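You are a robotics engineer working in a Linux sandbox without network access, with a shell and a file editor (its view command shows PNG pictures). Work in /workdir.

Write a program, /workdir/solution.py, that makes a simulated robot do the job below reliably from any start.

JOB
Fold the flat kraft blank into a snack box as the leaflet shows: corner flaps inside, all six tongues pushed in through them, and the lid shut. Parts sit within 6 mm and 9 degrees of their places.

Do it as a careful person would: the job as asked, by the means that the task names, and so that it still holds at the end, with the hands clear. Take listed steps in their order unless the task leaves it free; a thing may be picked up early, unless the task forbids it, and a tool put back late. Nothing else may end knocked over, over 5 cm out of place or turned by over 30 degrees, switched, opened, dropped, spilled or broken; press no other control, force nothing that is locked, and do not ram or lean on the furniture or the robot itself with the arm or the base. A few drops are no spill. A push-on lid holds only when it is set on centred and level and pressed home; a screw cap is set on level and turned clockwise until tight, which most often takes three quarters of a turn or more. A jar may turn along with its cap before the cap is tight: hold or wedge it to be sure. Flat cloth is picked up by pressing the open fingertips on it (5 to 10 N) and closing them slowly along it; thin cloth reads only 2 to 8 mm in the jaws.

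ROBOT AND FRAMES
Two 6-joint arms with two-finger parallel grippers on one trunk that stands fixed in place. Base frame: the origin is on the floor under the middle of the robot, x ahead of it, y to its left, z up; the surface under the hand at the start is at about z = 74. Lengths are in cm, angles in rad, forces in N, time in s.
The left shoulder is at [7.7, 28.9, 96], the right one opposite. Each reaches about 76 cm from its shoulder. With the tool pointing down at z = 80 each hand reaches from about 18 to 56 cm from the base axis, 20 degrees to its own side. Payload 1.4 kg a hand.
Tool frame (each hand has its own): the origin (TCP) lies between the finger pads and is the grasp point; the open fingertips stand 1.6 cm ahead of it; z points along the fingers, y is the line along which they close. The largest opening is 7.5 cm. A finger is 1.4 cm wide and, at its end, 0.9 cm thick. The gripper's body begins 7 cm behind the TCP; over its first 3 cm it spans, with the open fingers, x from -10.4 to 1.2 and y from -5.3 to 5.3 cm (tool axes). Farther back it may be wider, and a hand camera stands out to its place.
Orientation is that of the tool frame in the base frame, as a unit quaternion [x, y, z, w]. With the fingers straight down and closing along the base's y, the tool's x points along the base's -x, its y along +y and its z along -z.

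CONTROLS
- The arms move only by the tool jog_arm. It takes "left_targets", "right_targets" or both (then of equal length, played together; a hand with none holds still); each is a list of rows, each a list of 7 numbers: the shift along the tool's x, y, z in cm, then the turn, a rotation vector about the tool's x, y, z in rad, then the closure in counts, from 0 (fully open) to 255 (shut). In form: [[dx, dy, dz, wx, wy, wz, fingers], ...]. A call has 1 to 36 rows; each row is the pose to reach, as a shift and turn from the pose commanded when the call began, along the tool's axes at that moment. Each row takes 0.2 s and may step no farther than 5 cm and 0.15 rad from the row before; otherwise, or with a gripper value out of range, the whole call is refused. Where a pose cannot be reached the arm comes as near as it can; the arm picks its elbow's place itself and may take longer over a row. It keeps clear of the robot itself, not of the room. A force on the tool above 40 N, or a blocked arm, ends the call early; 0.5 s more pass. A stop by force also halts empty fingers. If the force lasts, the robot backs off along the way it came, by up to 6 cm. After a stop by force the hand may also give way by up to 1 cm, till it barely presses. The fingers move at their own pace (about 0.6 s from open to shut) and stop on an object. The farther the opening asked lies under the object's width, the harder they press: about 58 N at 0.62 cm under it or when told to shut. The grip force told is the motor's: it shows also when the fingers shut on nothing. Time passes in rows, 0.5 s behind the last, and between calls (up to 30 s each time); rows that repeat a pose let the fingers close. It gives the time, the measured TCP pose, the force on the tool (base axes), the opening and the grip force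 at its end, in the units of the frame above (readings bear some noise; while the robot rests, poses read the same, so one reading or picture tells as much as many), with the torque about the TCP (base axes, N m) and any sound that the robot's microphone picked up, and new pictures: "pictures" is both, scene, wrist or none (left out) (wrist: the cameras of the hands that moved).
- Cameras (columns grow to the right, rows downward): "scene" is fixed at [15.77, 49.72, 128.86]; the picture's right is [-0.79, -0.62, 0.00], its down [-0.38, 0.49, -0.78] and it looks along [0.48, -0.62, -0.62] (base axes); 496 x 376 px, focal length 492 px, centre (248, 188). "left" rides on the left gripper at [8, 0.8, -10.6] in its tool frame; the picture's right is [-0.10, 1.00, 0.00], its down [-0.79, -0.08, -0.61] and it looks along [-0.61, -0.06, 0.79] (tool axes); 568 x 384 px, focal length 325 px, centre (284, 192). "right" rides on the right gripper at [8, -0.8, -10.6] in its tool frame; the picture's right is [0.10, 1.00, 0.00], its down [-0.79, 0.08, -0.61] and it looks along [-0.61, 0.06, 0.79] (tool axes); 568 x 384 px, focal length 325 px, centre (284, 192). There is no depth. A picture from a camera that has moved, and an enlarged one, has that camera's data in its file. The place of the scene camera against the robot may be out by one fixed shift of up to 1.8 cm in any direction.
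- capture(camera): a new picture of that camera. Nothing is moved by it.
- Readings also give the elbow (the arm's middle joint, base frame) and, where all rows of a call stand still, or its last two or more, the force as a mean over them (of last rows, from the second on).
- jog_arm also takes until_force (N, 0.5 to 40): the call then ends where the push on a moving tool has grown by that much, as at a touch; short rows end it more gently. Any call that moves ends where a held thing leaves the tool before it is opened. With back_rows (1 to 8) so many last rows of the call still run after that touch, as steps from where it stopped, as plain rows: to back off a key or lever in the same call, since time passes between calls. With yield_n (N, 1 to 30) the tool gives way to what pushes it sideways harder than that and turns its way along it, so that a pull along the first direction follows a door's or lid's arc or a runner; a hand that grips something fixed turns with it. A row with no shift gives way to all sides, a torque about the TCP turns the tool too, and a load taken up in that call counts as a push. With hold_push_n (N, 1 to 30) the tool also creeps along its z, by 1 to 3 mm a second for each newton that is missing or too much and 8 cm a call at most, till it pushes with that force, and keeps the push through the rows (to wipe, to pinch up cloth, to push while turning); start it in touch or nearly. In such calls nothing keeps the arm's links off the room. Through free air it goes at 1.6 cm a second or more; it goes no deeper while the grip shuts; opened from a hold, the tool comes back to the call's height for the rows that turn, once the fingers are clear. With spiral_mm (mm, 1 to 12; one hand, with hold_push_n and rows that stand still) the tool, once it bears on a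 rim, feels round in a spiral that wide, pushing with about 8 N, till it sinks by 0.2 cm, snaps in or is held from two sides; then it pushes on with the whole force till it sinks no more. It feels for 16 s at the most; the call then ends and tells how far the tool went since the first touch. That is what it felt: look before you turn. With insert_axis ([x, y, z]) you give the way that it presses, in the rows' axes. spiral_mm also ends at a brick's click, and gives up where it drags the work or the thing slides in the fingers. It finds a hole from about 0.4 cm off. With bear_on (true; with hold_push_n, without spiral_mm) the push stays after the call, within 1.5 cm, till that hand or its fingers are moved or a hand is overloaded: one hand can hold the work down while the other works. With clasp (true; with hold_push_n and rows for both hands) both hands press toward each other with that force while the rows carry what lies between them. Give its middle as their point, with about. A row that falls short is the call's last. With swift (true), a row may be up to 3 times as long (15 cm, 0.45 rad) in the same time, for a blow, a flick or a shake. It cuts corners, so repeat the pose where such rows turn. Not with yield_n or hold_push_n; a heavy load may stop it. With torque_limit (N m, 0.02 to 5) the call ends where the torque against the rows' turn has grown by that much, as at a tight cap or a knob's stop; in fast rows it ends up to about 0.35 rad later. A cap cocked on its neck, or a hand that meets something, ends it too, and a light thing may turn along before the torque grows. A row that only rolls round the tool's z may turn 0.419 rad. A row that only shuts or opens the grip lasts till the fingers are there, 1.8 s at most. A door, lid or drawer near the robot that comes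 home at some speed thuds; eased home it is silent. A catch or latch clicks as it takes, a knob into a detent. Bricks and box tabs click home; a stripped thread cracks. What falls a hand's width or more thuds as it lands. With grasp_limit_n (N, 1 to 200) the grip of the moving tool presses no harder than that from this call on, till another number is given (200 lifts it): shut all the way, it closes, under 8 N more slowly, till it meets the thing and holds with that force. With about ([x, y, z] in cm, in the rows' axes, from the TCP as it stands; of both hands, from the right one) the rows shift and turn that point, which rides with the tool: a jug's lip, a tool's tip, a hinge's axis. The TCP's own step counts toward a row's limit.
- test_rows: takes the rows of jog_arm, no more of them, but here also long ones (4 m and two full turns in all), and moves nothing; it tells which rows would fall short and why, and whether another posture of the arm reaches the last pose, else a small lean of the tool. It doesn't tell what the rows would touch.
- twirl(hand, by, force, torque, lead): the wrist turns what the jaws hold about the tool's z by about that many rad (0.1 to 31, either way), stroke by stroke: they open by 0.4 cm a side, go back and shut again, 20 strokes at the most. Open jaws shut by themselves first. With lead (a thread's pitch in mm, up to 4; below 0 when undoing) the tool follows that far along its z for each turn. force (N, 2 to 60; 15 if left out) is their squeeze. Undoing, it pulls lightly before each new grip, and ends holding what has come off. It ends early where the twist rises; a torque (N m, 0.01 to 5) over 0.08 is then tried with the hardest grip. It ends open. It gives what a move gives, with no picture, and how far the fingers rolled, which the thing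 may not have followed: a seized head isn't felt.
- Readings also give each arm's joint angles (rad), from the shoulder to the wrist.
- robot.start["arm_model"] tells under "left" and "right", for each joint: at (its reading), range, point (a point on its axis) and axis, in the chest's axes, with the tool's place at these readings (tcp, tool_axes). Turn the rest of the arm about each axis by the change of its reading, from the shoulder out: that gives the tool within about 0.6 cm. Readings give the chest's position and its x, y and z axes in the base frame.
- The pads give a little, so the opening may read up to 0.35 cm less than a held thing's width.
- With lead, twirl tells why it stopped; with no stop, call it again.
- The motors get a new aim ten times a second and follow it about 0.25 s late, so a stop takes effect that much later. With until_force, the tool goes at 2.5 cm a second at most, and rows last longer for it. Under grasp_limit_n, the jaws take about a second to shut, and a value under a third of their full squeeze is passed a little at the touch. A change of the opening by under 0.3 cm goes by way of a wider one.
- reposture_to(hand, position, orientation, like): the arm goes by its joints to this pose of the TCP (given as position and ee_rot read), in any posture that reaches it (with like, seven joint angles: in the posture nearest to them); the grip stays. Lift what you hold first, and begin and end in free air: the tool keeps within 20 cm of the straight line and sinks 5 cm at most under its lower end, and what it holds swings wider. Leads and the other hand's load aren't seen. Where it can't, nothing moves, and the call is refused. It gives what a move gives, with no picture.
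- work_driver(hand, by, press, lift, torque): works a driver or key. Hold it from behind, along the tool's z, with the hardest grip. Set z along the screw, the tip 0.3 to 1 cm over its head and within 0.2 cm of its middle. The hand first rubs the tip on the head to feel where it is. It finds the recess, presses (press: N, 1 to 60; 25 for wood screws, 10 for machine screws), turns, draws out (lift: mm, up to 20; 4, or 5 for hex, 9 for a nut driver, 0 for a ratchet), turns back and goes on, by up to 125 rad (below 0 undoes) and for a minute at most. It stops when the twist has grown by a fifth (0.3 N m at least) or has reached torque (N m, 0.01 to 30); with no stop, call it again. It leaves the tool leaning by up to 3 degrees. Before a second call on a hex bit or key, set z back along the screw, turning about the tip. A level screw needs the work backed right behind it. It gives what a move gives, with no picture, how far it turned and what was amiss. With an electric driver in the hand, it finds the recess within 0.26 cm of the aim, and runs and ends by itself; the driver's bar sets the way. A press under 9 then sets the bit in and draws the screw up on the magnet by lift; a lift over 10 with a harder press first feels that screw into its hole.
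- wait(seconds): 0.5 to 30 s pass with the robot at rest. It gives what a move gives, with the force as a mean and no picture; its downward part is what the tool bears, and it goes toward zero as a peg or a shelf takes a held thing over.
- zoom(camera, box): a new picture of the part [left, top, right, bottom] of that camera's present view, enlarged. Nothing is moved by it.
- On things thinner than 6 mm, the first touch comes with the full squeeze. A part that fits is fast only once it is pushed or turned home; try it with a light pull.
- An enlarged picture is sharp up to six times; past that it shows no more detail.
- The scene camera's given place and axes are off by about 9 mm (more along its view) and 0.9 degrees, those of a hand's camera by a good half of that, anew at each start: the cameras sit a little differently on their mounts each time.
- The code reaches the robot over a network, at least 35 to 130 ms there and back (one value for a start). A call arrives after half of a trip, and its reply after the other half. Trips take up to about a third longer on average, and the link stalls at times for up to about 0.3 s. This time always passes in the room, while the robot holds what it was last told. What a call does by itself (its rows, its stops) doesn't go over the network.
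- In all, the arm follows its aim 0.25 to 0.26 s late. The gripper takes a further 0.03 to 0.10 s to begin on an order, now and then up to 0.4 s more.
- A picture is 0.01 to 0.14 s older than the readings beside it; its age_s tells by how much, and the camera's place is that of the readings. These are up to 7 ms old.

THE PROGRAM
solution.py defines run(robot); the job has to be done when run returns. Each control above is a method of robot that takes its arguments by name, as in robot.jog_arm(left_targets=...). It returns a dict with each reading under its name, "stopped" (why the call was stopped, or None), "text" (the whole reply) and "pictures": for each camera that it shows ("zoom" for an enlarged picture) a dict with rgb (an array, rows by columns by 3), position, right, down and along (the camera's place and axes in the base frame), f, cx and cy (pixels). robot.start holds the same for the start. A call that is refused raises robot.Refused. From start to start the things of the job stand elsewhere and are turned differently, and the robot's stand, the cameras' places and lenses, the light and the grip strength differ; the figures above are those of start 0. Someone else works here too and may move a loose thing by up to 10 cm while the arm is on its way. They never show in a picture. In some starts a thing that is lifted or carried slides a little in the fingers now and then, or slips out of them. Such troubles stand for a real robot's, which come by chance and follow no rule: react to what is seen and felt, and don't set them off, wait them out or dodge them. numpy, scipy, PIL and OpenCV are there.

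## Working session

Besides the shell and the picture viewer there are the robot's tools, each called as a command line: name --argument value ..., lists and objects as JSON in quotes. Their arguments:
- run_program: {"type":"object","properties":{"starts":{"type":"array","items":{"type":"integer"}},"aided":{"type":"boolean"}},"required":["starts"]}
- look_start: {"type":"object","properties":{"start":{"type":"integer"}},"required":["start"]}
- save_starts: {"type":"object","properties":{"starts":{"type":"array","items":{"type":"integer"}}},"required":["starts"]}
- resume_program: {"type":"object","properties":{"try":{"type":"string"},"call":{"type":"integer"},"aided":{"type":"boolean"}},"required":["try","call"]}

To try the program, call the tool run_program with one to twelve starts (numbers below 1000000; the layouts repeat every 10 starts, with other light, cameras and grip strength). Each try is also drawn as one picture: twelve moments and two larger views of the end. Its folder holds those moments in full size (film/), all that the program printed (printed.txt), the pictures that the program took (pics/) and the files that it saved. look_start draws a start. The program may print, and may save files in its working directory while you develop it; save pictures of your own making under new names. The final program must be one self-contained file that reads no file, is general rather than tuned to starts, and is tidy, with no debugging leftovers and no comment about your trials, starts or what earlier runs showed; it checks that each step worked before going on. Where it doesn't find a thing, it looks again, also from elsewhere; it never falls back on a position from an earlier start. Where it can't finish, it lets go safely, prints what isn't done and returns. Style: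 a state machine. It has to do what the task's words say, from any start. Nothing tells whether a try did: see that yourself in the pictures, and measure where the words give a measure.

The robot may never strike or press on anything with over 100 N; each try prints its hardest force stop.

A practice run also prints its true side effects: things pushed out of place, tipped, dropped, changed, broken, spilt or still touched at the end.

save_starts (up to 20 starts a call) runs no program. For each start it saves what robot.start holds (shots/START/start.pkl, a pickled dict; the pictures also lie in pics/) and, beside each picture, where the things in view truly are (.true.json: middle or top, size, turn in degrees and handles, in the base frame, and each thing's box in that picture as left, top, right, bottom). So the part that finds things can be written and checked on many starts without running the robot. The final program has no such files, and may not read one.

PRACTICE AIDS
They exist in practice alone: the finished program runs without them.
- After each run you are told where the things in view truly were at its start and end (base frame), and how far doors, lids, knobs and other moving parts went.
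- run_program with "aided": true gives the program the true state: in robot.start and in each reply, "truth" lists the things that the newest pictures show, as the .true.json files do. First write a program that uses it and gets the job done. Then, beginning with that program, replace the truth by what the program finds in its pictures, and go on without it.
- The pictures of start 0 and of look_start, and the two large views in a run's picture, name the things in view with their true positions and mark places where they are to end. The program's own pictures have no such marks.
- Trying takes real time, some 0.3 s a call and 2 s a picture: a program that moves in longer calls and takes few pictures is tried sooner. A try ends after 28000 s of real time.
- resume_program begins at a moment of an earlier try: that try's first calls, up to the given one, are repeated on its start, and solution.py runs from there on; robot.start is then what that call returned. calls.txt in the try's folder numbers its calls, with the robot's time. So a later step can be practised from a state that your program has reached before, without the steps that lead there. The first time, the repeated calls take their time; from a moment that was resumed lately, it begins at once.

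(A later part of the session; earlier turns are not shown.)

```bash
cd /workdir; for d in runs/090_*; do echo $d; grep -E "untucked|pinched|tuckedlid|TROUBLE|FINAL|GAUGE lid|Not done" $d/log.txt | cut -c1-150 | head -14; done
```

```text
runs/090_start150
TROUBLE 587 the card is not where it was < set_lid_flap set_upright fold pin confirm
   untucked lip=83.3 skirtR=90.9 lidflapR=94.6 lidtongueR=41.6  gap=0.0 off=[-0.03  0.14  0.16]
   pinched lip=84.3 skirtR=90.1 lidflapR=89.8 lidtongueR=15.8  gap=0.2 off=[ 0.07 -0.02 -0.04]
   tuckedlid lip=84.2 skirtR=90.1 lidflapR=90.1 lidtongueR=17.1  gap=2.51 off=[ 0.09 -0.07 -0.14]
   GAUGE lidtongueR 16.5 17.1
   untucked lip=83.3 skirtR=90.9 lidflapR=94.5 lidtongueR=41.3  gap=0.06 off=[-0.03  0.13  0.03]
   pinched lip=84.5 skirtR=90.3 lidflapR=89.5 lidtongueR=13.7  gap=0.12 off=[ 0.22 -0.09 -0.03]
   tuckedlid lip=84.0 skirtR=90.3 lidflapR=90.4 lidtongueR=19.6  gap=2.53 off=[-0.02  0.01 -0.15]
   GAUGE lidtongueR 19.5 19.6
   untucked lip=83.1 skirtR=90.9 lidflapR=95.5 lidtongueR=48.1  gap=0.0 off=[0.15 0.11 0.15]
   pinched lip=84.3 skirtR=90.3 lidflapR=89.5 lidtongueR=14.0  gap=0.09 off=[ 0.21 -0.06  0.02]
   tuckedlid lip=84.1 skirtR=90.3 lidflapR=90.3 lidtongueR=18.7  gap=2.48 off=[ 0.1   0.06 -0.12]
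   GAUGE lidtongueR 17.5 18.7
   untucked lip=82.6 skirtR=84.5 lidflapR=92.3 lidtongueR=49.0  gap=0.04 off=[-0.04 -0.19  0.03]
runs/090_start151
   untucked lip=82.9 skirtR=89.9 lidflapR=94.0 lidtongueR=50.7  gap=0.01 off=[ 0.05  0.11 -0.03]
   pinched lip=84.1 skirtR=89.8 lidflapR=89.6 lidtongueR=16.5  gap=0.18 off=[ 0.14 -0.06 -0.02]
   tuckedlid lip=84.1 skirtR=89.8 lidflapR=90.0 lidtongueR=17.9  gap=2.48 off=[ 0.16  0.13 -0.2 ]
   GAUGE lidtongueR 16.5 17.9
   untucked lip=83.0 skirtR=90.8 lidflapR=94.2 lidtongueR=48.7  gap=0.0 off=[-0.04 -0.16  0.17]
   pinched lip=84.1 skirtR=90.2 lidflapR=90.0 lidtongueR=17.7  gap=0.2 off=[ 0.08 -0.02 -0.08]
   tuckedlid lip=84.1 skirtR=90.2 lidflapR=90.3 lidtongueR=18.7  gap=2.5 off=[ 0.1   0.05 -0.24]
   GAUGE lidtongueR 18.5 18.7
   untucked lip=84.3 skirtR=90.8 lidflapR=91.7 lidtongueR=46.9  gap=0.0 off=[-0.11 -0.06 -0.01]
   pinched lip=84.7 skirtR=90.8 lidflapR=90.3 lidtongueR=38.7  gap=0.18 off=[ 0.14 -0.1   0.  ]
   tuckedlid lip=85.0 skirtR=90.8 lidflapR=90.3 lidtongueR=37.9  gap=2.46 off=[ 0.02 -0.08 -0.13]
   GAUGE lidtongueR 35.5 37.9
   untucked lip=90.8 skirtL=90.9 lidflapL=95.0 lidtongueL=42.6  gap=0.04 off=[ 0.25  0.05 -0.05]
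   pinched lip=90.9 skirtL=90.4 lidflapL=89.7 lidtongueL=28.4  gap=0.17 off=[0.09 0.06 0.01]
runs/090_start152
   untucked lip=83.1 skirtR=90.4 lidflapR=92.9 lidtongueR=43.1  gap=0.02 off=[ 0.04 -0.11  0.07]
   pinched lip=84.1 skirtR=90.3 lidflapR=90.2 lidtongueR=18.6  gap=0.19 off=[ 0.39 -0.03  0.02]
   tuckedlid lip=84.0 skirtR=90.3 lidflapR=90.5 lidtongueR=19.4  gap=2.49 off=[ 0.08  0.06 -0.1 ]
   GAUGE lidtongueR 17.5 19.4
   untucked lip=83.0 skirtR=90.1 lidflapR=93.2 lidtongueR=45.6  gap=0.01 off=[0.13 0.17 0.02]
   pinched lip=84.1 skirtR=90.1 lidflapR=89.9 lidtongueR=17.9  gap=0.2 off=[ 0.25 -0.    0.11]
   tuckedlid lip=84.0 skirtR=90.1 lidflapR=90.3 lidtongueR=19.0  gap=2.51 off=[ 0.09 -0.02 -0.08]
   GAUGE lidtongueR 17.5 19.0
   untucked lip=82.9 skirtR=90.5 lidflapR=94.4 lidtongueR=52.9  gap=0.05 off=[-0.01  0.1  -0.05]
   pinched lip=84.7 skirtR=90.3 lidflapR=89.6 lidtongueR=12.9  gap=0.16 off=[0.26 0.02 0.02]
   tuckedlid lip=84.5 skirtR=90.3 lidflapR=89.9 lidtongueR=14.7  gap=2.46 off=[-0.02  0.1  -0.13]
   GAUGE lidtongueR 15.5 14.7
   untucked lip=83.0 skirtR=90.9 lidflapR=94.2 lidtongueR=52.1  gap=0.04 off=[ 0.02 -0.04  0.07]
   pinched lip=84.8 skirtR=90.8 lidflapR=90.0 lidtongueR=23.4  gap=0.14 off=[ 0.17 -0.01  0.04]
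runs/090_start153
   untucked lip=83.1 skirtR=90.2 lidflapR=93.1 lidtongueR=43.0  gap=0.0 off=[ 0.03 -0.15 -0.13]
   pinched lip=84.4 skirtR=90.2 lidflapR=89.5 lidtongueR=14.5  gap=0.17 off=[ 0.2  -0.13  0.  ]
   tuckedlid lip=84.1 skirtR=90.2 lidflapR=90.3 lidtongueR=18.4  gap=2.52 off=[-0.05 -0.12 -0.01]
   GAUGE lidtongueR 17.5 18.4
   untucked lip=83.0 skirtR=90.4 lidflapR=93.6 lidtongueR=45.3  gap=0.0 off=[-0.14 -0.   -0.02]
   pinched lip=84.1 skirtR=90.4 lidflapR=90.1 lidtongueR=17.9  gap=0.18 off=[ 0.07 -0.08 -0.01]
   tuckedlid lip=84.0 skirtR=90.4 lidflapR=90.5 lidtongueR=19.7  gap=2.48 off=[-0.06 -0.11 -0.02]
   GAUGE lidtongueR 19.5 19.7
   untucked lip=83.1 skirtR=90.8 lidflapR=94.1 lidtongueR=49.2  gap=0.0 off=[-0.06  0.09 -0.11]
   pinched lip=83.9 skirtR=90.5 lidflapR=90.4 lidtongueR=19.9  gap=0.21 off=[ 0.01  0.07 -0.02]
   tuckedlid lip=83.9 skirtR=90.5 lidflapR=90.7 lidtongueR=21.0  gap=2.49 off=[ 0.01 -0.14 -0.  ]
   GAUGE lidtongueR 20.5 21.0
   untucked lip=82.8 skirtR=89.7 lidflapR=94.0 lidtongueR=52.2  gap=0.01 off=[-0.14 -0.05 -0.17]
   pinched lip=84.3 skirtR=89.5 lidflapR=89.4 lidtongueR=16.5  gap=0.19 off=[ 0.18 -0.1  -0.03]
runs/090_start154
   untucked lip=82.8 skirtR=89.1 lidflapR=93.7 lidtongueR=52.1  gap=0.0 off=[-0.2   0.01  0.19]
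   pinched lip=84.2 skirtR=90.0 lidflapR=89.7 lidtongueR=16.3  gap=0.18 off=[ 0.05 -0.05  0.02]
   tuckedlid lip=84.1 skirtR=90.0 lidflapR=90.1 lidtongueR=17.8  gap=2.47 off=[-0.04 -0.09 -0.07]
   GAUGE lidtongueR 15.5 17.8
   untucked lip=83.1 skirtR=90.8 lidflapR=94.1 lidtongueR=50.1  gap=0.0 off=[-0.09 -0.02  0.14]
   pinched lip=84.5 skirtR=90.5 lidflapR=89.8 lidtongueR=14.4  gap=0.19 off=[-0.03 -0.05  0.09]
   tuckedlid lip=84.3 skirtR=90.5 lidflapR=90.3 lidtongueR=16.3  gap=2.44 off=[-0.18  0.08 -0.18]
   GAUGE lidtongueR 16.5 16.3
   untucked lip=83.0 skirtR=90.9 lidflapR=94.5 lidtongueR=48.6  gap=0.02 off=[-0.09 -0.    0.09]
   pinched lip=84.3 skirtR=90.2 lidflapR=89.7 lidtongueR=15.2  gap=0.16 off=[0.01 0.03 0.04]
   tuckedlid lip=84.2 skirtR=90.2 lidflapR=90.1 lidtongueR=16.7  gap=2.45 off=[-0.06 -0.05 -0.17]
   GAUGE lidtongueR 16.5 16.7
   untucked lip=83.0 skirtR=90.9 lidflapR=94.6 lidtongueR=53.6  gap=0.0 off=[ 0.13  0.15 -0.05]
   pinched lip=84.2 skirtR=90.9 lidflapR=90.5 lidtongueR=21.9  gap=0.2 off=[ 0.04 -0.04  0.13]
runs/090_start155
   untucked lip=83.2 skirtR=90.8 lidflapR=93.7 lidtongueR=43.0  gap=0.03 off=[-0.01  0.15  0.01]
   pinched lip=84.2 skirtR=90.3 lidflapR=89.9 lidtongueR=16.3  gap=0.19 off=[ 0.16 -0.02 -0.02]
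   tuckedlid lip=84.1 skirtR=90.3 lidflapR=90.3 lidtongueR=18.0  gap=2.48 off=[ 0.06  0.03 -0.09]
   GAUGE lidtongueR 17.5 18.0
   untucked lip=83.0 skirtR=90.9 lidflapR=94.5 lidtongueR=51.1  gap=0.05 off=[0.08 0.08 0.06]
   pinched lip=84.3 skirtR=90.8 lidflapR=90.2 lidtongueR=16.1  gap=0.18 off=[0.11 0.   0.12]
   tuckedlid lip=84.2 skirtR=90.8 lidflapR=90.6 lidtongueR=17.8  gap=2.48 off=[-0.01 -0.04 -0.12]
   GAUGE lidtongueR 17.5 17.8
   untucked lip=82.8 skirtR=88.8 lidflapR=93.1 lidtongueR=50.2  gap=0.02 off=[ 0.06 -0.06  0.23]
   pinched lip=84.3 skirtR=90.5 lidflapR=89.9 lidtongueR=15.2  gap=0.18 off=[ 0.14 -0.02  0.16]
   tuckedlid lip=84.3 skirtR=90.5 lidflapR=90.3 lidtongueR=17.0  gap=2.47 off=[-0.04 -0.06  0.03]
   GAUGE lidtongueR 18.5 17.0
   untucked lip=82.9 skirtR=88.9 lidflapR=92.9 lidtongueR=48.3  gap=0.02 off=[0.04 0.03 0.2 ]
   pinched lip=83.7 skirtR=89.0 lidflapR=89.6 lidtongueR=22.4  gap=0.21 off=[ 0.14 -0.04  0.09]
runs/090_start156
TROUBLE 431 the front wall does not rise < roll_up
   untucked lip=83.2 skirtR=90.9 lidflapR=93.8 lidtongueR=41.7  gap=0.0 off=[0.12 0.04 0.03]
   pinched lip=84.4 skirtR=90.1 lidflapR=89.6 lidtongueR=14.5  gap=0.17 off=[ 0.21 -0.01  0.02]
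   tuckedlid lip=84.3 skirtR=90.1 lidflapR=90.0 lidtongueR=16.1  gap=2.45 off=[ 0.02  0.03 -0.05]
   GAUGE lidtongueR 15.5 16.1
   untucked lip=82.6 skirtR=83.3 lidflapR=92.9 lidtongueR=47.4  gap=0.0 off=[-0.1  -0.16  0.11]
   pinched lip=84.3 skirtR=90.1 lidflapR=89.7 lidtongueR=15.5  gap=0.19 off=[0.09 0.02 0.03]
   tuckedlid lip=84.3 skirtR=90.1 lidflapR=90.1 lidtongueR=16.5  gap=2.49 off=[-0.1   0.11 -0.05]
   GAUGE lidtongueR 15.5 16.5
   untucked lip=83.2 skirtR=90.9 lidflapR=94.9 lidtongueR=44.5  gap=0.02 off=[-0.18 -0.04  0.04]
   pinched lip=84.4 skirtR=90.3 lidflapR=89.5 lidtongueR=13.8  gap=0.08 off=[ 0.21 -0.02  0.05]
   tuckedlid lip=84.1 skirtR=90.2 lidflapR=90.3 lidtongueR=18.5  gap=2.48 off=[-0.07  0.02 -0.08]
   GAUGE lidtongueR 17.5 18.5
   untucked lip=83.0 skirtR=85.0 lidflapR=91.6 lidtongueR=41.1  gap=0.0 off=[-0.01 -0.04 -0.13]
runs/090_start157
   untucked lip=83.1 skirtR=90.9 lidflapR=94.2 lidtongueR=51.9  gap=0.04 off=[ 0.11 -0.15 -0.09]
   pinched lip=84.0 skirtR=89.9 lidflapR=90.0 lidtongueR=19.7  gap=0.21 off=[ 0.1  -0.17 -0.11]
   tuckedlid lip=83.9 skirtR=89.9 lidflapR=90.3 lidtongueR=20.3  gap=2.5 off=[-0.03 -0.07 -0.16]
   GAUGE lidtongueR 18.5 20.3
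   untucked lip=82.8 skirtR=90.9 lidflapR=95.9 lidtongueR=56.1  gap=0.0 off=[ 0.12 -0.12 -0.01]
   pinched lip=84.1 skirtR=90.6 lidflapR=90.2 lidtongueR=17.5  gap=0.2 off=[ 0.16 -0.12 -0.  ]
   tuckedlid lip=84.1 skirtR=90.6 lidflapR=90.6 lidtongueR=18.7  gap=2.49 off=[ 0.01 -0.05 -0.07]
   GAUGE lidtongueR 27.5 18.7
   untucked lip=83.3 skirtL=90.0 lidflapL=92.7 lidtongueL=42.5  gap=0.01 off=[-0.04 -0.13  0.14]
   pinched lip=84.4 skirtL=90.1 lidflapL=89.6 lidtongueL=14.6  gap=0.16 off=[ 0.12 -0.08 -0.02]
   tuckedlid lip=84.3 skirtL=90.1 lidflapL=90.0 lidtongueL=16.1  gap=2.46 off=[-0.02 -0.07 -0.13]
   GAUGE lidtongueL 14.5 16.1
   untucked lip=83.4 skirtR=90.9 lidflapR=93.7 lidtongueR=50.4  gap=0.0 off=[-0.02 -0.01 -0.07]
   pinched lip=84.8 skirtR=90.1 lidflapR=89.4 lidtongueR=27.5  gap=0.15 off=[ 0.1  -0.1  -0.05]
runs/090_start158
   untucked lip=83.2 skirtR=90.8 lidflapR=93.2 lidtongueR=42.3  gap=0.01 off=[-0.12  0.07  0.05]
   pinched lip=84.3 skirtR=89.9 lidflapR=89.5 lidtongueR=15.0  gap=0.2 off=[ 0.16 -0.15 -0.02]
   tuckedlid lip=84.2 skirtR=89.9 lidflapR=89.9 lidtongueR=16.5  gap=2.46 off=[-0.   -0.   -0.04]
   GAUGE lidtongueR 17.5 16.5
   untucked lip=83.3 skirtR=90.8 lidflapR=92.6 lidtongueR=38.9  gap=0.0 off=[-0.06 -0.06 -0.15]
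   pinched lip=84.1 skirtR=90.8 lidflapR=90.1 lidtongueR=16.7  gap=0.16 off=[ 0.15 -0.12 -0.17]
   tuckedlid lip=84.1 skirtR=90.8 lidflapR=90.7 lidtongueR=19.0  gap=2.53 off=[ 0.01  0.04 -0.07]
   GAUGE lidtongueR 18.5 19.0
   untucked lip=83.2 skirtR=90.8 lidflapR=92.8 lidtongueR=39.3  gap=0.0 off=[ 0.02 -0.07  0.04]
   pinched lip=84.3 skirtR=90.8 lidflapR=90.2 lidtongueR=16.3  gap=0.19 off=[ 0.07 -0.11  0.01]
   tuckedlid lip=84.2 skirtR=90.8 lidflapR=90.6 lidtongueR=17.7  gap=2.46 off=[ 0.01 -0.11 -0.1 ]
   GAUGE lidtongueR 16.5 17.7
   untucked lip=83.2 skirtR=90.9 lidflapR=93.3 lidtongueR=41.7  gap=0.01 off=[ 0.05 -0.13 -0.15]
   pinched lip=84.4 skirtR=90.2 lidflapR=89.6 lidtongueR=14.6  gap=0.14 off=[ 0.15 -0.17  0.1 ]
runs/090_start159
   untucked lip=82.9 skirtR=90.9 lidflapR=95.6 lidtongueR=54.7  gap=0.0 off=[-0.21  0.07 -0.28]
   pinched lip=84.2 skirtR=90.4 lidflapR=90.0 lidtongueR=16.4  gap=0.18 off=[ 0.01 -0.13 -0.16]
   tuckedlid lip=84.2 skirtR=90.4 lidflapR=90.4 lidtongueR=17.8  gap=2.47 off=[-0.1  -0.12 -0.23]
   GAUGE lidtongueR 17.5 17.8
   untucked lip=83.0 skirtR=90.9 lidflapR=94.2 lidtongueR=49.3  gap=0.02 off=[-0.26  0.15 -0.03]
   pinched lip=84.2 skirtR=89.5 lidflapR=89.3 lidtongueR=15.6  gap=0.18 off=[ 0.16 -0.1  -0.07]
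   tuckedlid lip=84.2 skirtR=89.6 lidflapR=89.7 lidtongueR=17.0  gap=2.48 off=[-0.09 -0.04 -0.16]
   GAUGE lidtongueR 19.5 17.0
TROUBLE 907 the card is not where it was < push_lid_tongue poke sight
   untucked lip=83.1 skirtR=90.9 lidflapR=93.7 lidtongueR=44.8  gap=0.02 off=[-0.01 -0.12 -0.14]
   pinched lip=84.2 skirtR=90.3 lidflapR=89.9 lidtongueR=16.0  gap=0.17 off=[ 0.12  0.02 -0.06]
   tuckedlid lip=84.2 skirtR=90.3 lidflapR=90.3 lidtongueR=17.4  gap=2.46 off=[-0.08 -0.01 -0.19]
   GAUGE lidtongueR 17.5 17.4
   untucked lip=83.0 skirtR=90.9 lidflapR=94.2 lidtongueR=49.5  gap=0.0 off=[-0.11  0.08  0.07]
```

```bash
cd /workdir; sed -n 1,70p src/c_card.py; grep -n "STATE" runs/089_start149/log.txt | tail -22; awk '/STATE .* push_lid_tongue/{f=1} f' runs/089_start149/log.txt | cut -c1-220 | head -60
```

```text
from b_arm import *  # DEV

# ---------------------------------------------------------------- the card

# The blank's plan, in cm: the origin is the middle of the floor, x runs to the right wall, y to the lid.
# Each part has its parent, a point of its crease, the way it lies from there and its rectangle.
PARTS = {
    "back": (None, (0, 0), (0, 0), (-6.77, 6.77, 5.7, 12.1)),
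    "floor": ("back", (0, 5.7), (0, -1), (-6.9, 6.9, -5.7, 5.7)),
    "front": ("floor", (0, -5.7), (0, -1), (-6.77, 6.77, -12.0, -5.7)),
    "lid": ("back", (0, 12.1), (0, 1), (-7.53, 7.53, 12.1, 23.9)),
    "lip": ("lid", (0, 23.9), (0, 1), (-7.38, 7.38, 23.9, 26.8)),
}
SIDES = {"L": -1, "R": 1}
HOLES, TONGUES = {}, {}


def d_shape(middle, way, width, length):
    """The outline of a hole or tongue, from the middle of its straight side."""
    middle, way, radius = vec(*middle), vec(*way), width / 2
    across = vec(way[1], -way[0]) * radius
    arc = [middle + way * (length - radius + radius * np.sin(a)) + across * np.cos(a)
           for a in np.linspace(0, np.pi, 9)]
    return np.array([middle + across] + arc + [middle - across])


def add_side(n, s):
    for name, parent, near, far, low, high in (
            ("wall", "floor", 6.9, 13.2, -5.7, 5.7), ("frontflap", "front", 6.77, 12.27, -11.9, -5.85),
            ("backflap", "back", 6.77, 10.17, 5.85, 11.9), ("skirt", "lid", 7.53, 10.43, 12.4, 23.88),
            ("lidflap", "lip", 7.38, 11.0, 24.02, 26.77)):
        PARTS[name + n] = (parent, (s * near, (low + high) / 2), (s, 0), (*sorted((s * near, s * far)), low, high))
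    for name, parent, x, y, width, length in (
            ("fronttongue", "wall", 12.37, -3.9, 1.84, 1.71), ("backtongue", "wall", 12.37, 3.9, 1.84, 1.71),
            ("lidtongue", "skirt", 9.86, 21.72, 1.46, 1.35)):
        PARTS[name + n] = (parent + n, (s * x, y), (-s, 0), None)
        TONGUES[name + n] = d_shape((s * x, y), (-s, 0), width, length)
    HOLES["frontflap" + n] = d_shape((s * 8.57, -11.39), (0, 1), 2.1, 2.04)
    HOLES["backflap" + n] = d_shape((s * 8.57, 11.39), (0, -1), 2.1, 2.04)
    HOLES["lidflap" + n] = d_shape((s * 9.54, 26.37), (0, -1), 1.7, 1.65)


for side_name, side_sign in SIDES.items():
    add_side(side_name, side_sign)
NAMES = list(PARTS)
PANELS = [name for name in NAMES if PARTS[name][3]]
AS_CUT = dict.fromkeys(NAMES, 0.0) | dict.fromkeys(("front", "wallL", "wallR", "skirtL", "skirtR", "lip"), 12.0)


def creases_to(name):
    return [name] + creases_to(PARTS[name][0]) if PARTS[name][0] else []


MOVED_BY = np.array([[crease in creases_to(name) for crease in NAMES] for name in NAMES], float)


class Card:
    """The card's state: the pose of its back wall's plane and the angle of every crease, in degrees."""

    def __init__(self, pose, angles):
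        self.pose, self.angles = pose, dict(angles)
        self.frames, self.creases = {"back": pose}, {"back": (pose.p, np.zeros(3))}
        for name in NAMES[1:]:
            parent, point, way, _ = PARTS[name]
            point, axis, frame = vec(*point, 0), vec(way[1], -way[0], 0), self.frames[parent]
            self.frames[name] = frame @ hinge(point, axis, angles[name])
            self.creases[name] = (frame @ point, frame.R @ axis)

    def folded(self, **angles):
        return Card(self.pose, self.angles | angles)
134:STATE 614 set_skirt skirtL t=1108 cpu=96
140:STATE 645 set_skirt skirtL t=1164 cpu=100
144:STATE 670 set_lid_flap lidflapR t=1205 cpu=103
150:STATE 700 set_lid_flap lidflapL t=1259 cpu=106
156:STATE 731 set_lid_flap lidflapR t=1318 cpu=109
161:STATE 743 look_again  t=1332 cpu=110
163:STATE 752 slide_out  t=1349 cpu=115
167:STATE 773 set_skirt skirtL t=1387 cpu=118
172:STATE 802 set_lid_flap lidflapL t=1442 cpu=122
177:STATE 831 set_lid_flap lidflapL t=1499 cpu=126
181:STATE 856 set_lid_flap lidflapL t=1549 cpu=130
186:STATE 885 push_lid_tongue lidtongueR t=1608 cpu=133
196:STATE 934 check_tongue lidtongueR t=1700 cpu=136
199:STATE 938 push_lid_tongue lidtongueL t=1707 cpu=137
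208:STATE 980 check_tongue lidtongueL t=1777 cpu=140
211:STATE 984 stand_up  t=1785 cpu=140
214:STATE 1002 tuck_flap frontflapR t=1820 cpu=141
217:STATE 1019 tuck_flap frontflapL t=1846 cpu=145
220:STATE 1036 shut_lid  t=1877 cpu=152
223:STATE 1054 shut_lid  t=1911 cpu=155
226:STATE 1071 shut_lid  t=1931 cpu=157
229:STATE 1088 press_rim lip t=1954 cpu=164
STATE 885 push_lid_tongue lidtongueR t=1608 cpu=133
   confirm left 465 527 0.88
   confirm right 413 436 0.95
   sight (619, 690) [ 0.11 -0.07 -0.03] 87.5 90.8
   poke 0 [-0.1  -0.21  0.09] [-0.34 -0.25 -0.48]
   poke 20 [-0.21 -0.34  0.11] [-0.4  -0.1  -0.45]
   poke 40 [-0.15 -0.23  0.09] [-0.35 -0.15 -0.43]
   poke 55 [ 0.04 -0.18  0.27] [-0.33 -0.23 -0.46]
   poke 69 [ 0.05 -0.14  0.17] [-0.35 -0.21 -0.45]
  SEEN 934 t=1700 (1078, 1184) [62.9  4.7] 91.9 lip=83 backflapR=91 skirtR=90 lidtongueR=38(42)
STATE 934 check_tongue lidtongueR t=1700 cpu=136
   gauge lidtongueR 38 15.31
   GAUGE lidtongueR 36.5 41.6
STATE 938 push_lid_tongue lidtongueL t=1707 cpu=137
   confirm left 470 503 0.93
   sight (596, 663) [-0.31  0.1  -0.07] 90.5 89.8
   poke 0 [-0.13  0.08  0.  ] [ 0.15 -0.05  0.02]
   poke 20 [-0.12  0.28  0.26] [ 0.12 -0.14  0.02]
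   poke 40 [-0.1   0.17  0.24] [ 0.14 -0.11  0.01]
   poke 55 [-0.05  0.08  0.17] [ 0.16 -0.07  0.02]
   poke 69 [-0.01  0.04  0.11] [ 0.16 -0.07  0.01]
  SEEN 980 t=1777 (1090, 1236) [63.1  4.7] 91.8 lip=85 backflapL=90? lidflapL=102 lidtongueL=38(42) lidtongueR=36(42)
STATE 980 check_tongue lidtongueL t=1777 cpu=140
   gauge lidtongueL 42 10.92
   GAUGE lidtongueL 40.5 41.6
STATE 984 stand_up  t=1785 cpu=140
   confirm left 572 661 0.87
  SEEN 1002 t=1820 (649, 735) [44.3  4.7] 161.4 lid=7 backflapR=92(89) lidflapR=91(93) lidtongueR=36(42)
STATE 1002 tuck_flap frontflapR t=1820 cpu=141
   confirm left 324 385 0.84
  SEEN 1019 t=1846 (773, 909) [46.1  4.1] -177.7 backflapR=90 lidflapR=90(93) lidtongueR=36(42)
STATE 1019 tuck_flap frontflapL t=1846 cpu=145
   confirm left 395 465 0.85
  SEEN 1036 t=1877 (799, 941) [46.3  3.7] -178.3 lidflapR=93 lidtongueR=37(42)
STATE 1036 shut_lid  t=1877 cpu=152
   confirm left 130 140 0.93
  SEEN 1054 t=1911 (449, 475) [44.3  7.6] -175.9 lid=72 skirtL=90(86) lidtongueR=37(42)
STATE 1054 shut_lid  t=1911 cpu=155
   confirm left 124 127 0.98
  SEEN 1071 t=1931 (586, 629) [43.9  9.4] -173.4 lid=72 frontflapL=90(94) skirtL=90(86) lidtongueR=37(42)
STATE 1071 shut_lid  t=1931 cpu=157
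   confirm left 127 129 0.98
  SEEN 1088 t=1953 (618, 750) [44.   9.3] -173.2 floor=90 front=86(89) wallL=84? frontflapL=90(129) skirtL=90(85) lidflapL=102(129) fronttongueL=67(61) lidtongueL=40(32) wallR=85(90) backflapR=92(90) lidtongueR=37(27)
STATE 1088 press_rim lip t=1954 cpu=164
   confirm right 111 123 0.9
  SEEN 1118 t=2016 (630, 767) [44.1  9.3] -173.4 front=86(89) frontflapL=90(128) skirtL=90(85) lidflapL=102(128) fronttongueL=67(58) lidtongueL=40(32) wallR=85(90) lidtongueR=37(33)
The box is folded and shut.
END 1120 t=2021 cpu=179
FINAL BAD frontflapL,lidflapL floor=90 front=89 lid=90 lip=83 wallL=87 frontflapL=128 backflapL=89 skirtL=85 lidflapL=128 fronttongueL=58 backtongueL=67? lidtongueL=32 wallR=90 frontflapR=90 backflapR=90 skirtR=90 lidfla
```

```bash
cd /workdir; grep -n "def " src/h_work.py; sed -n '/def survey/,/def confirm/p' src/h_work.py | head -120
```

```text
12:def held(hand, heading, dip, roll):
18:def grid(hand, headings, dips, rolls):
22:def from_above(hand):
26:def from_the_side(hand):
31:def lower_finger(R):
35:def on_panel(name, along, inset):
42:def bearing(card, name, point, **options):
47:def carry(card, name, point, **options):
52:def glide(start, goal, count, lead=1.8):
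57:def pinch_axes(name, slants):
63:def slip_under(card, name, along, finger, depth=0.6):
65:    def station(inset, height, **options):
78:    def __init__(self, hand, card, name, along, stations, axes, low):
96:    def __init__(self, hand, cards, name, along, dip, leans, upright=45, inset=0.8):
103:        def slope(card):
107:        def axes(card):
110:        def on_edge(card, away=0.0, up=0.0):
115:        def on_face(card):
128:def tongue_jaws(hand, card, tongue, bend, slant):
138:def finger_corner(axes, slant, depth):
144:def tongue_clamp(hand, card, tongue, bend, hold=HOLDS[0], slant=25, gap=None, back=0.0):
152:def tongue_poke(hand, card, tongue, angle, bend=POKE, slant=25, depth=0.5, back=0.0):
160:def tongue_rule(hand, card, tongue, bend, reach, slant=25, gap=3.0):
172:    def __init__(self, rig, card, things):
179:    def best(self, costs, scale=0.4):
182:    def hand_at(self, name):
185:    def room(self, hand, beside=None):
191:    def alone(self, hand):
194:    def choose(self, hand, touches, choices, liking=lambda R: 0, beside=None, free=False):
208:    def pick(self, hand, strokes, beside=None):
217:    def go(self, hand, pose, gap=SHUT, detours=2):
238:    def follow(self, hand, touches, axes=np.eye(3), step=1.0, rest=0):
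243:    def parked(self, hand):
246:    def overlook(self, hand):
249:    def stand_aside(self, hand):
252:    def park(self, hand):
255:    def withdraw(self, hand, distance=3.0):
262:    def pin(self, hand, cards, name, point, beside, force=12, choices=None, leaving=(), waiting=None):
278:    def unpin(self, hand):
282:    def look_at(self, hand, point):
289:    def look_from(self, hand, eye, point):
297:    def vantages(self, hand, count):
321:    def survey(self, focus, doubtful=()):
339:    def sight(self, hand, free=()):
346:        def refine(guess):
356:    def confirm(self, hand):
366:    def plan_lift(self, hand, cards, name, along):
371:    def catch(self, hand, lift, force):
398:    def lift(self, hand, lift, force):
406:    def fold(self, name, last, rest, base, pin_at, beside=()):
424:    def crease(self, tongue, hold, rule):
450:    def poke(self, tongue, force=3.5):
488:    def gauge(self, tongue):
504:    def pinch_stroke(self, hand, cards, name, along=0.0, depth=1.0, gap=ONE_FINGER, beside=None, slants=range(-45, 46, 15)):
508:    def pinch(self, hand, stations, axes, force=8):
517:    def let_go(self, hand):
521:    def lean_out(self, name, last, rest, base, pin_at):
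533:    def squeeze(self, force):
539:    def clasp(self, poses, force=3.0):
562:    def crowding(self, plan):
571:    def plan_drag(self, goal):
602:    def drag(self, goal):
    def survey(self, focus, doubtful=()):
        """Look at the card with both hands, about a panel's middle, and fit its state."""
        views = []
        for hand in self.rig.hands:
            self.park(hand)
        for hand in self.rig.hands:
            self.look_at(hand, self.card.corners(focus).mean(0) + 2 * hand.model.side * Y)
            views.append(self.rig.view(hand))
        if DEV.fake: return DEV.pretend(self)  # DEV
        self.worked.update(doubtful)
        fit = recognise(self.card, views, doubtful, self.worked)
        if fit.share() < 0.85:
            fit = max(fit, recognise(self.seen, views, doubtful, self.worked), key=Fit.merit)
        DEV.fitted(self, fit)  # DEV
        if fit.share() < (0.68 if fit.card.upright() else 0.75):  # The edges inside a standing box are dim.
            raise Trouble("the card is not to be seen")
        self.card = self.seen = fit.card

    def sight(self, hand, free=()):
        """The card as this hand sees it from where it is, which takes out what its arm's model misses there."""
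        view = self.rig.view(hand)
        if DEV.fake: return self.card  # DEV
        believed = view.pose
        view.align(self.card, 40)

        def refine(guess):
            return Fit(guess, [view], STILL, dict.fromkeys(free, 4), (0.5, 0.5, 0.5, 2, 2, 2))

        fit = mend(refine(self.card), refine, free)
        error = fit.views[0].pose @ believed.inv()
        DEV.sighted(self, hand, fit, error, free)  # DEV
        if min(fit.share(), fit.share(free or NAMES)) < 0.7 or np.linalg.norm(error @ hand.pose.p - hand.pose.p) > 1.2:
            raise Trouble("the card is not where it was")
        return fit.card.moved(error.inv() @ fit.card.pose)

    def confirm(self, hand):
```

```bash
cd /workdir; cat dev/flapstat.py; for r in 076_start38 087_start123 088_start135; do echo == $r; awk '/STATE .* push_lid_tongue/{f=1} f' runs/$r/log.txt | grep -E "STATE|SEEN|FINAL|TROUBLE" | cut -c1-200 | head -30; done; sed -n '/def poke/,/def lean_out/p' src/h_work.py
```

```text
import sys; sys.path.insert(0,'/workdir/dev')
from xp import *
import re
for d in sorted(sum((glob.glob('runs/'+p) for p in sys.argv[1:]),[])):
    try: L=open(d+'/log.txt').read().split('\n')
    except: continue
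    S=[l.split() for l in L if l.startswith('STATE')]; out=[]
    for a,b in zip(S,S[1:]):
        if a[2]=='set_lid_flap':
            try: w0=pickle.load(open(f'{d}/snap_{a[1]}.pkl','rb')); w=pickle.load(open(f'{d}/snap_{b[1]}.pkl','rb'))
            except Exception as e: continue
            n=a[3]; back=bool(w0.card.angles[n]>92); aim=w0.aims.get((n,back),(161.5,88.5)[back])
            out.append(f"{n[-1]}:{aim:.0f}>{w.card.angles[n]:.1f}/{w.card.angles['skirt'+n[-1]]:.0f}")
    print(d[5:].replace('_start','/'),*out)
== 076_start38
STATE 823 push_lid_tongue lidtongueR t=1258 cpu=145
TROUBLE 831 a move ended early: stopped in row 1 (right hand): the held thing left the tool; the commanded pose is now the measured one < push_lid_tongue hold_lip pinch grip play
STATE 839 look_again  t=1284 cpu=146
  SEEN 848 t=1302 (1087, 1376) [63.9  6.1] 96.6 lip=16? frontflapL=85(90) backflapL=88 lidflapL=85 skirtR=91(87) fronttongueR=64(47) backtongueR=67(71)
STATE 848 set_skirt skirtR t=1302 cpu=154
  SEEN 869 t=1354 (1036, 1332) [63.9  6. ] 96.5 lip=6 frontflapL=86(90) skirtR=89(87) fronttongueR=64(47) backtongueR=67(71)
STATE 869 set_skirt skirtL t=1354 cpu=164
  SEEN 896 t=1411 (1042, 1360) [63.9  6. ] 96.5 lip=3 frontflapL=86(90) backflapL=84? skirtR=90(87) backtongueR=67(71)
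STATE 896 set_lid_flap lidflapL t=1411 cpu=174
  SEEN 923 t=1461 (1027, 1341) [63.8  6. ] 96.5 lip=6 frontflapL=86(90) lidflapL=98(100) skirtR=90(87) backtongueR=67(71)
STATE 923 push_lid_tongue lidtongueR t=1461 cpu=185
  SEEN 968 t=1530 (865, 1181) [64.   6.2] 97.2 lip=83 frontflapL=86(90) fronttongueL=65(58) skirtR=86(83) lidflapR=95(92) fronttongueR=64(47) backtongueR=67(71)
TROUBLE 968 the card is not to be seen < push_lid_tongue survey
STATE 972 look_again  t=1535 cpu=195
  SEEN 980 t=1549 (886, 1087) [64.   6.2] 97.2 lip=84 frontflapL=84(90) backflapL=84(89) skirtR=88(83) lidflapR=96(92) fronttongueR=64(47) backtongueR=67(71)
STATE 980 push_lid_tongue lidtongueL t=1549 cpu=202
TROUBLE 993 the card is not where it was < push_lid_tongue poke sight
STATE 999 look_again  t=1570 cpu=203
  SEEN 1007 t=1586 (905, 1126) [64.2  6.2] 97.1 lip=84? frontflapL=83(90) backflapL=85(89) fronttongueL=65(58) skirtR=85(81) lidflapR=94(91) fronttongueR=64(47) backtongueR=67(71)
STATE 1007 push_lid_tongue lidtongueL t=1586 cpu=211
  SEEN 1046 t=1648 (950, 1272) [64.4  6.3] 97.3 lip=84 frontflapL=86(90) backflapL=51? fronttongueL=65(58) lidtongueL=-0(41) backflapR=88 lidflapR=94(91) fronttongueR=64(47) backtongueR=67(71)
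TROUBLE 1046 the card is not to be seen < push_lid_tongue survey
STATE 1050 look_again  t=1652 cpu=221
  SEEN 1058 t=1666 (1002, 1220) [64.6  6.2] 96.8 lip=85 frontflapL=86(90) backflapL=82(89) fronttongueL=65(58) lidtongueL=38(41) skirtR=85(81) fronttongueR=64(47) backtongueR=67(71)
STATE 1058 stand_up  t=1666 cpu=228
  SEEN 1073 t=1707 (504, 631) [43.7  2.4] 156.2 lid=3 frontflapL=85(90) backflapL=82(89) fronttongueL=65(58) lidtongueL=38(42) skirtR=80(81) fronttongueR=64(47) backtongueR=67(71)
STATE 1073 shut_lid  t=1707 cpu=237
  SEEN 1092 t=1737 (424, 515) [42.8  5.1] 167.1 lid=77(74) lip=82(85) backflapL=82(89) skirtL=90(88) lidflapL=97(104) skirtR=82
STATE 1092 shut_lid  t=1737 cpu=241
  SEEN 1110 t=1757 (480, 567) [42.7  5.1] 166.9 lid=81(78) lip=80(84) backflapL=82(89) lidflapL=97(126)
== 087_start123
STATE 744 push_lid_tongue lidtongueR t=1249 cpu=84
  SEEN 791 t=1338 (1162, 1275) [63.   8.6] 89.5 lip=84 frontflapL=99 lidflapL=95(92) backflapR=92(89) lidflapR=90(93) fronttongueR=67(71) lidtongueR=38(52)
STATE 791 check_tongue lidtongueR t=1338 cpu=88
  SEEN 811 t=1373 (1149, 1239) [60.9  2.9] 80.8 frontflapL=99(105) backflapL=94? lidflapL=92 lidflapR=92 fronttongueR=67(71)
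STATE 811 push_lid_tongue lidtongueL t=1373 cpu=91
TROUBLE 827 the card is not where it was < push_lid_tongue poke sight
STATE 833 look_again  t=1405 cpu=92
  SEEN 842 t=1422 (909, 956) [58.7  5.5] 86.1 lip=83? lidflapL=103 backflapR=93(89) skirtR=90 lidflapR=96(97) fronttongueR=67(71) lidtongueR=53(62)
STATE 842 push_lid_tongue lidtongueL t=1422 cpu=95
  SEEN 885 t=1485 (1167, 1249) [58.7  5.8] 86.8 lip=84 frontflapL=97 lidtongueL=38(53) skirtR=88 lidflapR=92 fronttongueR=67(71)
STATE 885 check_tongue lidtongueL t=1485 cpu=98
STATE 889 stand_up  t=1492 cpu=99
  SEEN 904 t=1521 (655, 740) [44.4  4.4] 155.8 frontflapL=99(97) backflapL=94(92) lidtongueL=46(54) fronttongueR=67(71)
STATE 904 tuck_flap frontflapR t=1521 cpu=101
  SEEN 918 t=1544 (739, 870) [46.1  3.8] -177.2 frontflapL=98(90) backflapL=91? lidtongueL=46(54) fronttongueR=67(71)
STATE 918 tuck_flap frontflapL t=1544 cpu=107
  SEEN 932 t=1563 (716, 826) [45.9  3.5] -178.1 lidtongueL=46(54) fronttongueR=67(71)
STATE 932 shut_lid  t=1563 cpu=108
  SEEN 947 t=1595 (336, 570) [45.1 12.2] -177.3 floor=87 lid=93(78) lip=114(83) lidflapL=102(126) lidtongueL=46(53) wallR=84(90) fronttongueR=67(71)
TROUBLE 947 the card is not to be seen < shut_lid survey
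STATE 951 look_again  t=1600 cpu=116
  SEEN 960 t=1609 (389, 394) [45.5  5.4] -176.5 lid=77 lidflapL=103(126) lidtongueL=46(53)
STATE 960 shut_lid  t=1609 cpu=118
  SEEN 975 t=1629 (525, 583) [45.2  5.7] -176.1 lid=77 lip=80(83) skirtL=90(88) lidflapL=103(126) lidtongueL=46(53) skirtR=90(88)
STATE 975 shut_lid  t=1629 cpu=120
  SEEN 990 t=1653 (522, 572) [45.2  5.7] -176.2 lid=77 lip=84 lidflapL=103(126) lidtongueL=46(53) skirtR=88
STATE 990 shut_lid  t=1653 cpu=124
  SEEN 1005 t=1680 (550, 578) [45.2  5.7] -176.1 lid=78 lidflapL=103(126) lidtongueL=46(53)
STATE 1005 shut_lid  t=1680 cpu=128
  SEEN 1020 t=1703 (522, 572) [44.9  6. ] -175.7 front=87 lid=77 skirtL=90(88) lidflapL=103(126) lidtongueL=46(53)
== 088_start135
STATE 680 push_lid_tongue lidtongueR t=1107 cpu=65
  SEEN 733 t=1191 (1179, 1283) [63.8 -2.6] 90.3 lip=83 backflapR=92(89) skirtR=90 lidtongueR=38(44)
STATE 733 check_tongue lidtongueR t=1191 cpu=69
  SEEN 758 t=1223 (1102, 1259) [61.7 -8.6] 81.1 lidtongueR=39(44)
STATE 758 push_lid_tongue lidtongueL t=1223 cpu=72
TROUBLE 776 the card is not where it was < push_lid_tongue poke sight
STATE 782 look_again  t=1254 cpu=73
  SEEN 790 t=1267 (1028, 1115) [66.5 -9.5] 82.4 lip=45 backflapL=90 lidflapL=96(98) skirtR=85 lidflapR=97
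STATE 790 push_lid_tongue lidtongueL t=1267 cpu=76
  SEEN 832 t=1332 (1082, 1210) [66.7 -9.9] 82.2 lip=85 backflapL=93? lidflapL=103 lidtongueL=38(52) backflapR=93(90) lidtongueR=39(34)
STATE 832 check_tongue lidtongueL t=1332 cpu=79
STATE 836 stand_up  t=1337 cpu=79
  SEEN 855 t=1365 (617, 708) [44.2  4.3] 150.3 lid=4 backflapL=93(90) lidtongueL=48(52) backflapR=93(90) fronttongueR=64(61) lidtongueR=39(35)
STATE 855 tuck_flap frontflapR t=1365 cpu=81
  SEEN 871 t=1389 (728, 876) [46.2  4.1] -177.4 lip=83 skirtL=88 lidflapL=103(97) lidtongueL=48(52) backflapR=90 lidflapR=94 fronttongueR=64(59) lidtongueR=39(35)
STATE 871 tuck_flap frontflapL t=1389 cpu=86
  SEEN 887 t=1416 (727, 868) [46.   3.6] -177.8 lip=85(83) lidflapL=103(97) lidtongueL=48(52) skirtR=83 fronttongueR=63(59) lidtongueR=39(35)
STATE 887 shut_lid  t=1416 cpu=94
  SEEN 904 t=1448 (484, 496) [43.1  6.9] -178.4 lid=72 lidtongueL=48(52) frontflapR=92(90) fronttongueR=63(59)
STATE 904 shut_lid  t=1448 cpu=96
  SEEN 921 t=1472 (570, 586) [43.   7.3] -177.9 lid=78 lidflapL=103(126) lidtongueL=48(52) frontflapR=92(90) fronttongueR=63(59)
STATE 921 shut_lid  t=1472 cpu=97
  SEEN 939 t=1495 (569, 587) [43.   7.5] -178.1 lid=78 skirtL=90(88) lidflapL=103(125) lidtongueL=48(52) frontflapR=92(90) fronttongueR=63(59)
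STATE 939 shut_lid  t=1495 cpu=99
  SEEN 956 t=1518 (568, 583) [42.9  7.8] -177.9 lid=78 skirtL=90(88) lidflapL=103(125) lidtongueL=48(52) frontflapR=92(90) fronttongueR=63(59)
STATE 956 shut_lid  t=1518 cpu=100
  SEEN 974 t=1538 (558, 583) [42.7  8. ] -178.2 lid=78 skirtL=90(88) lidflapL=103(125) lidtongueL=48(52) frontflapR=92(90) fronttongueR=63(59)
STATE 974 shut_lid  t=1538 cpu=101
  SEEN 992 t=1562 (539, 577) [42.5  8.3] -179.2 lid=78 skirtL=90(88) lidflapL=103(125) lidtongueL=48(52) frontflapR=92(90) fronttongueR=63(59)
STATE 992 shut_lid  t=1562 cpu=102
    def poke(self, tongue, force=3.5):
        """Push a skirt's tongue in through the flap behind it, while the other hand holds the lip.

        The finger drags the skirt outward as it leaves, and so it then presses the skirt back."""
        rig, hand, skirt, before = self.rig, self.hand_at(tongue), PARTS[tongue][0], self.card
        holder, inward = rig.other(hand), -hand.model.side * Y
        self.go(hand, tongue_poke(hand, before.folded(**{skirt: 90}), tongue, 0, back=2.5).pose(), OPEN)
        rig.settle(hand)
        seen = self.sight(hand, [skirt, "lip"])
        if seen.angles["lip"] < 78:
            raise Trouble("the lip is not held upright")
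        upright = seen.folded(**{skirt: 90})
        first = tongue_poke(hand, seen, tongue, 0).point - tongue_poke(hand, upright, tongue, 0).point
        rig.move(hand, tongue_poke(hand, upright, tongue, 0).pose().shifted(first - 0.3 * inward), step=0.4, rest=1)
        rig.settle(hand)
        rig.press(holder, -12 * Z)
        for angle in (0, 20, 40, 55, POKE):
            touch = tongue_poke(hand, upright, tongue, angle)
            share = min(1, 0.4 + angle / 30)
            hand.push = force * share * (max(0.5, np.cos(np.radians(angle))) * inward + np.sin(np.radians(angle)) * Z)
            holder.push = -12 * Z - 0.7 * (hand.push @ inward) * inward
            rig.play({hand: hand.line([touch.pose()], 0.1), holder: [(holder.goal, SHUT)]}, 2)
            DEV.note("poke", angle, hand.pose.p - hand.target.p, holder.pose.p - holder.target.p)  # DEV
        DEV.truth("poked", "lip", skirt, tongue, "lidflap" + skirt[-1], hand=hand); DEV.shot(self)  # DEV
        rig.call("wait", seconds=2)
        hand.push, holder.push = 0 * Z, -5 * Z
        rig.play({hand: hand.line([tongue_poke(hand, upright, tongue, 45).pose()], 0.1), holder: [(holder.goal, SHUT)]}, 3)
        DEV.truth("eased", "lip", skirt, tongue, "lidflap" + skirt[-1], hand=hand)  # DEV
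        self.withdraw(hand)
        DEV.truth("unpoked", "lip", skirt, tongue, "lidflap" + skirt[-1], hand=hand)  # DEV
        beside = tongue_poke(hand, upright, tongue, 0).pose().shifted(-2 * upright.pose.R[:, 1])
        rig.move(hand, beside.backed(2), beside, step=0.5)
        rig.press(hand, 3 * inward)
        rig.call("wait", seconds=2)
        self.withdraw(hand)
        DEV.truth("smoothed", "lip", skirt, tongue, "lidflap" + skirt[-1], hand=hand)  # DEV
        self.card, self.bent = before.folded(**{tongue: 38}), self.bent + [tongue]

    def gauge(self, tongue):
        """Measure a tongue: a wall's slantwise from across the card, a skirt's from above."""
        hand, panel = self.hand_at(tongue), PARTS[tongue][0]
        if panel.startswith("skirt"):
            eye, free, most = (-3, -6 * hand.model.side, 22), (panel, "lidflap" + panel[-1], "lip"), 75
        else:
            hand, eye, free, most = self.rig.other(hand), (-12, -20 * hand.model.side, 15), (), 100
        point = self.card.at(tongue, TONGUES[tongue].mean(0))
        self.park(self.rig.other(hand))
        self.look_from(hand, point + eye, point)
        view = self.rig.close_up(hand, point, 2.5)
        if DEV.fake: return  # DEV
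        DEV.store(self, view, "zoom_" + tongue)  # DEV
        self.card = self.seen = self.card.folded(**{tongue: gauge_tongue(self.card, tongue, view, free, most) - 1.5})
        DEV.gauged(self, tongue)  # DEV

    def pinch_stroke(self, hand, cards, name, along=0.0, depth=1.0, gap=ONE_FINGER, beside=None, slants=range(-45, 46, 15)):
        stations = [carry(card, name, on_panel(name, along, depth), gap=gap) for card in cards]
        return stations, self.choose(hand, stations, pinch_axes(name, slants), beside=beside)

    def pinch(self, hand, stations, axes, force=8):
        """Take a panel's outer edge between the jaws and carry it through these stations."""
        self.go(hand, stations[0].pose(axes).backed(3.2), stations[0].gap)
        self.rig.settle(hand, 0.2)
        self.confirm(hand)
        self.follow(hand, stations[:1], axes, 0.6)
        self.rig.grip(hand, SHUT, grasp_limit_n=force)
        self.follow(hand, stations[1:] or stations, axes, 0.8, 1)

    def let_go(self, hand):
        self.rig.grip(hand, ONE_FINGER)
        self.withdraw(hand)

    def lean_out(self, name, last, rest, base, pin_at):
```

```bash
cd /workdir; grep -h "TROUBLE" runs/090_*/log.txt | cut -c1-160; grep -B8 -A12 "TROUBLE 587" runs/090_start150/log.txt | cut -c1-200; grep -B10 -A10 "TROUBLE 431" runs/090_start156/log.txt | cut -c1-200; grep -B6 -A10 "TROUBLE 907" runs/090_start159/log.txt | cut -c1-200
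```

```text
TROUBLE 587 the card is not where it was < set_lid_flap set_upright fold pin confirm
TROUBLE 431 the front wall does not rise < roll_up
TROUBLE 907 the card is not where it was < push_lid_tongue poke sight
STATE 552 set_lid_flap lidflapR t=930 cpu=54
   confirm right 367 394 0.93
   edge 3 0.2 0.06
   begun 0.03 -0.14
   risen 1.48 -0.14
  SEEN 583 t=990 (1163, 1300) [63.1  0.2] 90.4 lip=5 backflapL=92(89) lidflapL=1 frontflapR=99 backflapR=91 lidflapR=95
STATE 583 set_lid_flap lidflapL t=990 cpu=56
   confirm left 433 639 0.68
TROUBLE 587 the card is not where it was < set_lid_flap set_upright fold pin confirm
set lid flap lidflapL: the card is not where it was
STATE 591 look_again  t=998 cpu=57
  SEEN 599 t=1008 (1031, 1140) [63.1  0.2] 90.4
STATE 599 set_lid_flap lidflapL t=1008 cpu=58
   confirm left 496 694 0.71
   edge 3 -0.02 -0.08
   begun -0.05 0.02
   risen 1.19 -0.0
  SEEN 628 t=1065 (1176, 1326) [63.1  0.2] 90.3
STATE 628 push_lid_tongue lidtongueR t=1065 cpu=60
   confirm left 569 717 0.79
   confirm right 307 332 0.92
   GAUGE backtongueL 65.5 66.0
STATE 390 lean_wall wallL t=600 cpu=37
   confirm left 388 410 0.95
   confirm right 229 238 0.96
  SEEN 418 t=638 (1218, 1259) [49.5 -0.1] 90.9
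STATE 418 roll_up  t=638 cpu=38
   confirm right 266 272 0.98
   edge 3 0.24 0.01
   begun -0.09 0.49
   risen -1.43 -0.61
TROUBLE 431 the front wall does not rise < roll_up
roll up: the front wall does not rise
STATE 437 look_again  t=671 cpu=39
  SEEN 445 t=681 (1603, 1685) [48.9 -0.2] 91.5
STATE 445 roll_up  t=681 cpu=40
   confirm right 431 435 0.99
   edge 3 0.27 -0.04
   begun 0.04 0.27
   risen -0.11 0.4
   roll 0.11 [-0.39 -0.57  0.43]
   roll 15.09 [-0.45 -0.55  0.08]
   confirm left 298 372 0.8
   confirm right 337 381 0.88
  SEEN 891 t=1549 (1060, 1290) [63.4  4.2] 90.3 floor=86(88) lid=-2(-7) lip=80(83) skirtL=90(86) backflapR=93 lidtongueR=19(37)
STATE 891 push_lid_tongue lidtongueR t=1549 cpu=118
   confirm right 473 484 0.98
   sight (471, 695) [-0.87  0.29  0.17] 87.4 89.3
TROUBLE 907 the card is not where it was < push_lid_tongue poke sight
push lid tongue lidtongueR: the card is not where it was
STATE 913 look_again  t=1585 cpu=119
  SEEN 921 t=1597 (894, 985) [63.6  3.9] 89.8 floor=89 lip=84? skirtL=88(86) backflapR=93(90) lidtongueR=19(38)
STATE 921 push_lid_tongue lidtongueR t=1597 cpu=120
   confirm right 356 366 0.97
   sight (587, 663) [-0.24 -0.23  0.  ] 88.7 92.8
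   poke 0 [-0.17 -0.32  0.14] [-0.24 -0.2  -0.21]
   poke 20 [-0.2  -0.42  0.25] [-0.21 -0.11 -0.16]
   poke 40 [-0.2  -0.27  0.2 ] [-0.21 -0.14 -0.17]
   poke 55 [-0.19 -0.19  0.14] [-0.19 -0.15 -0.18]
```

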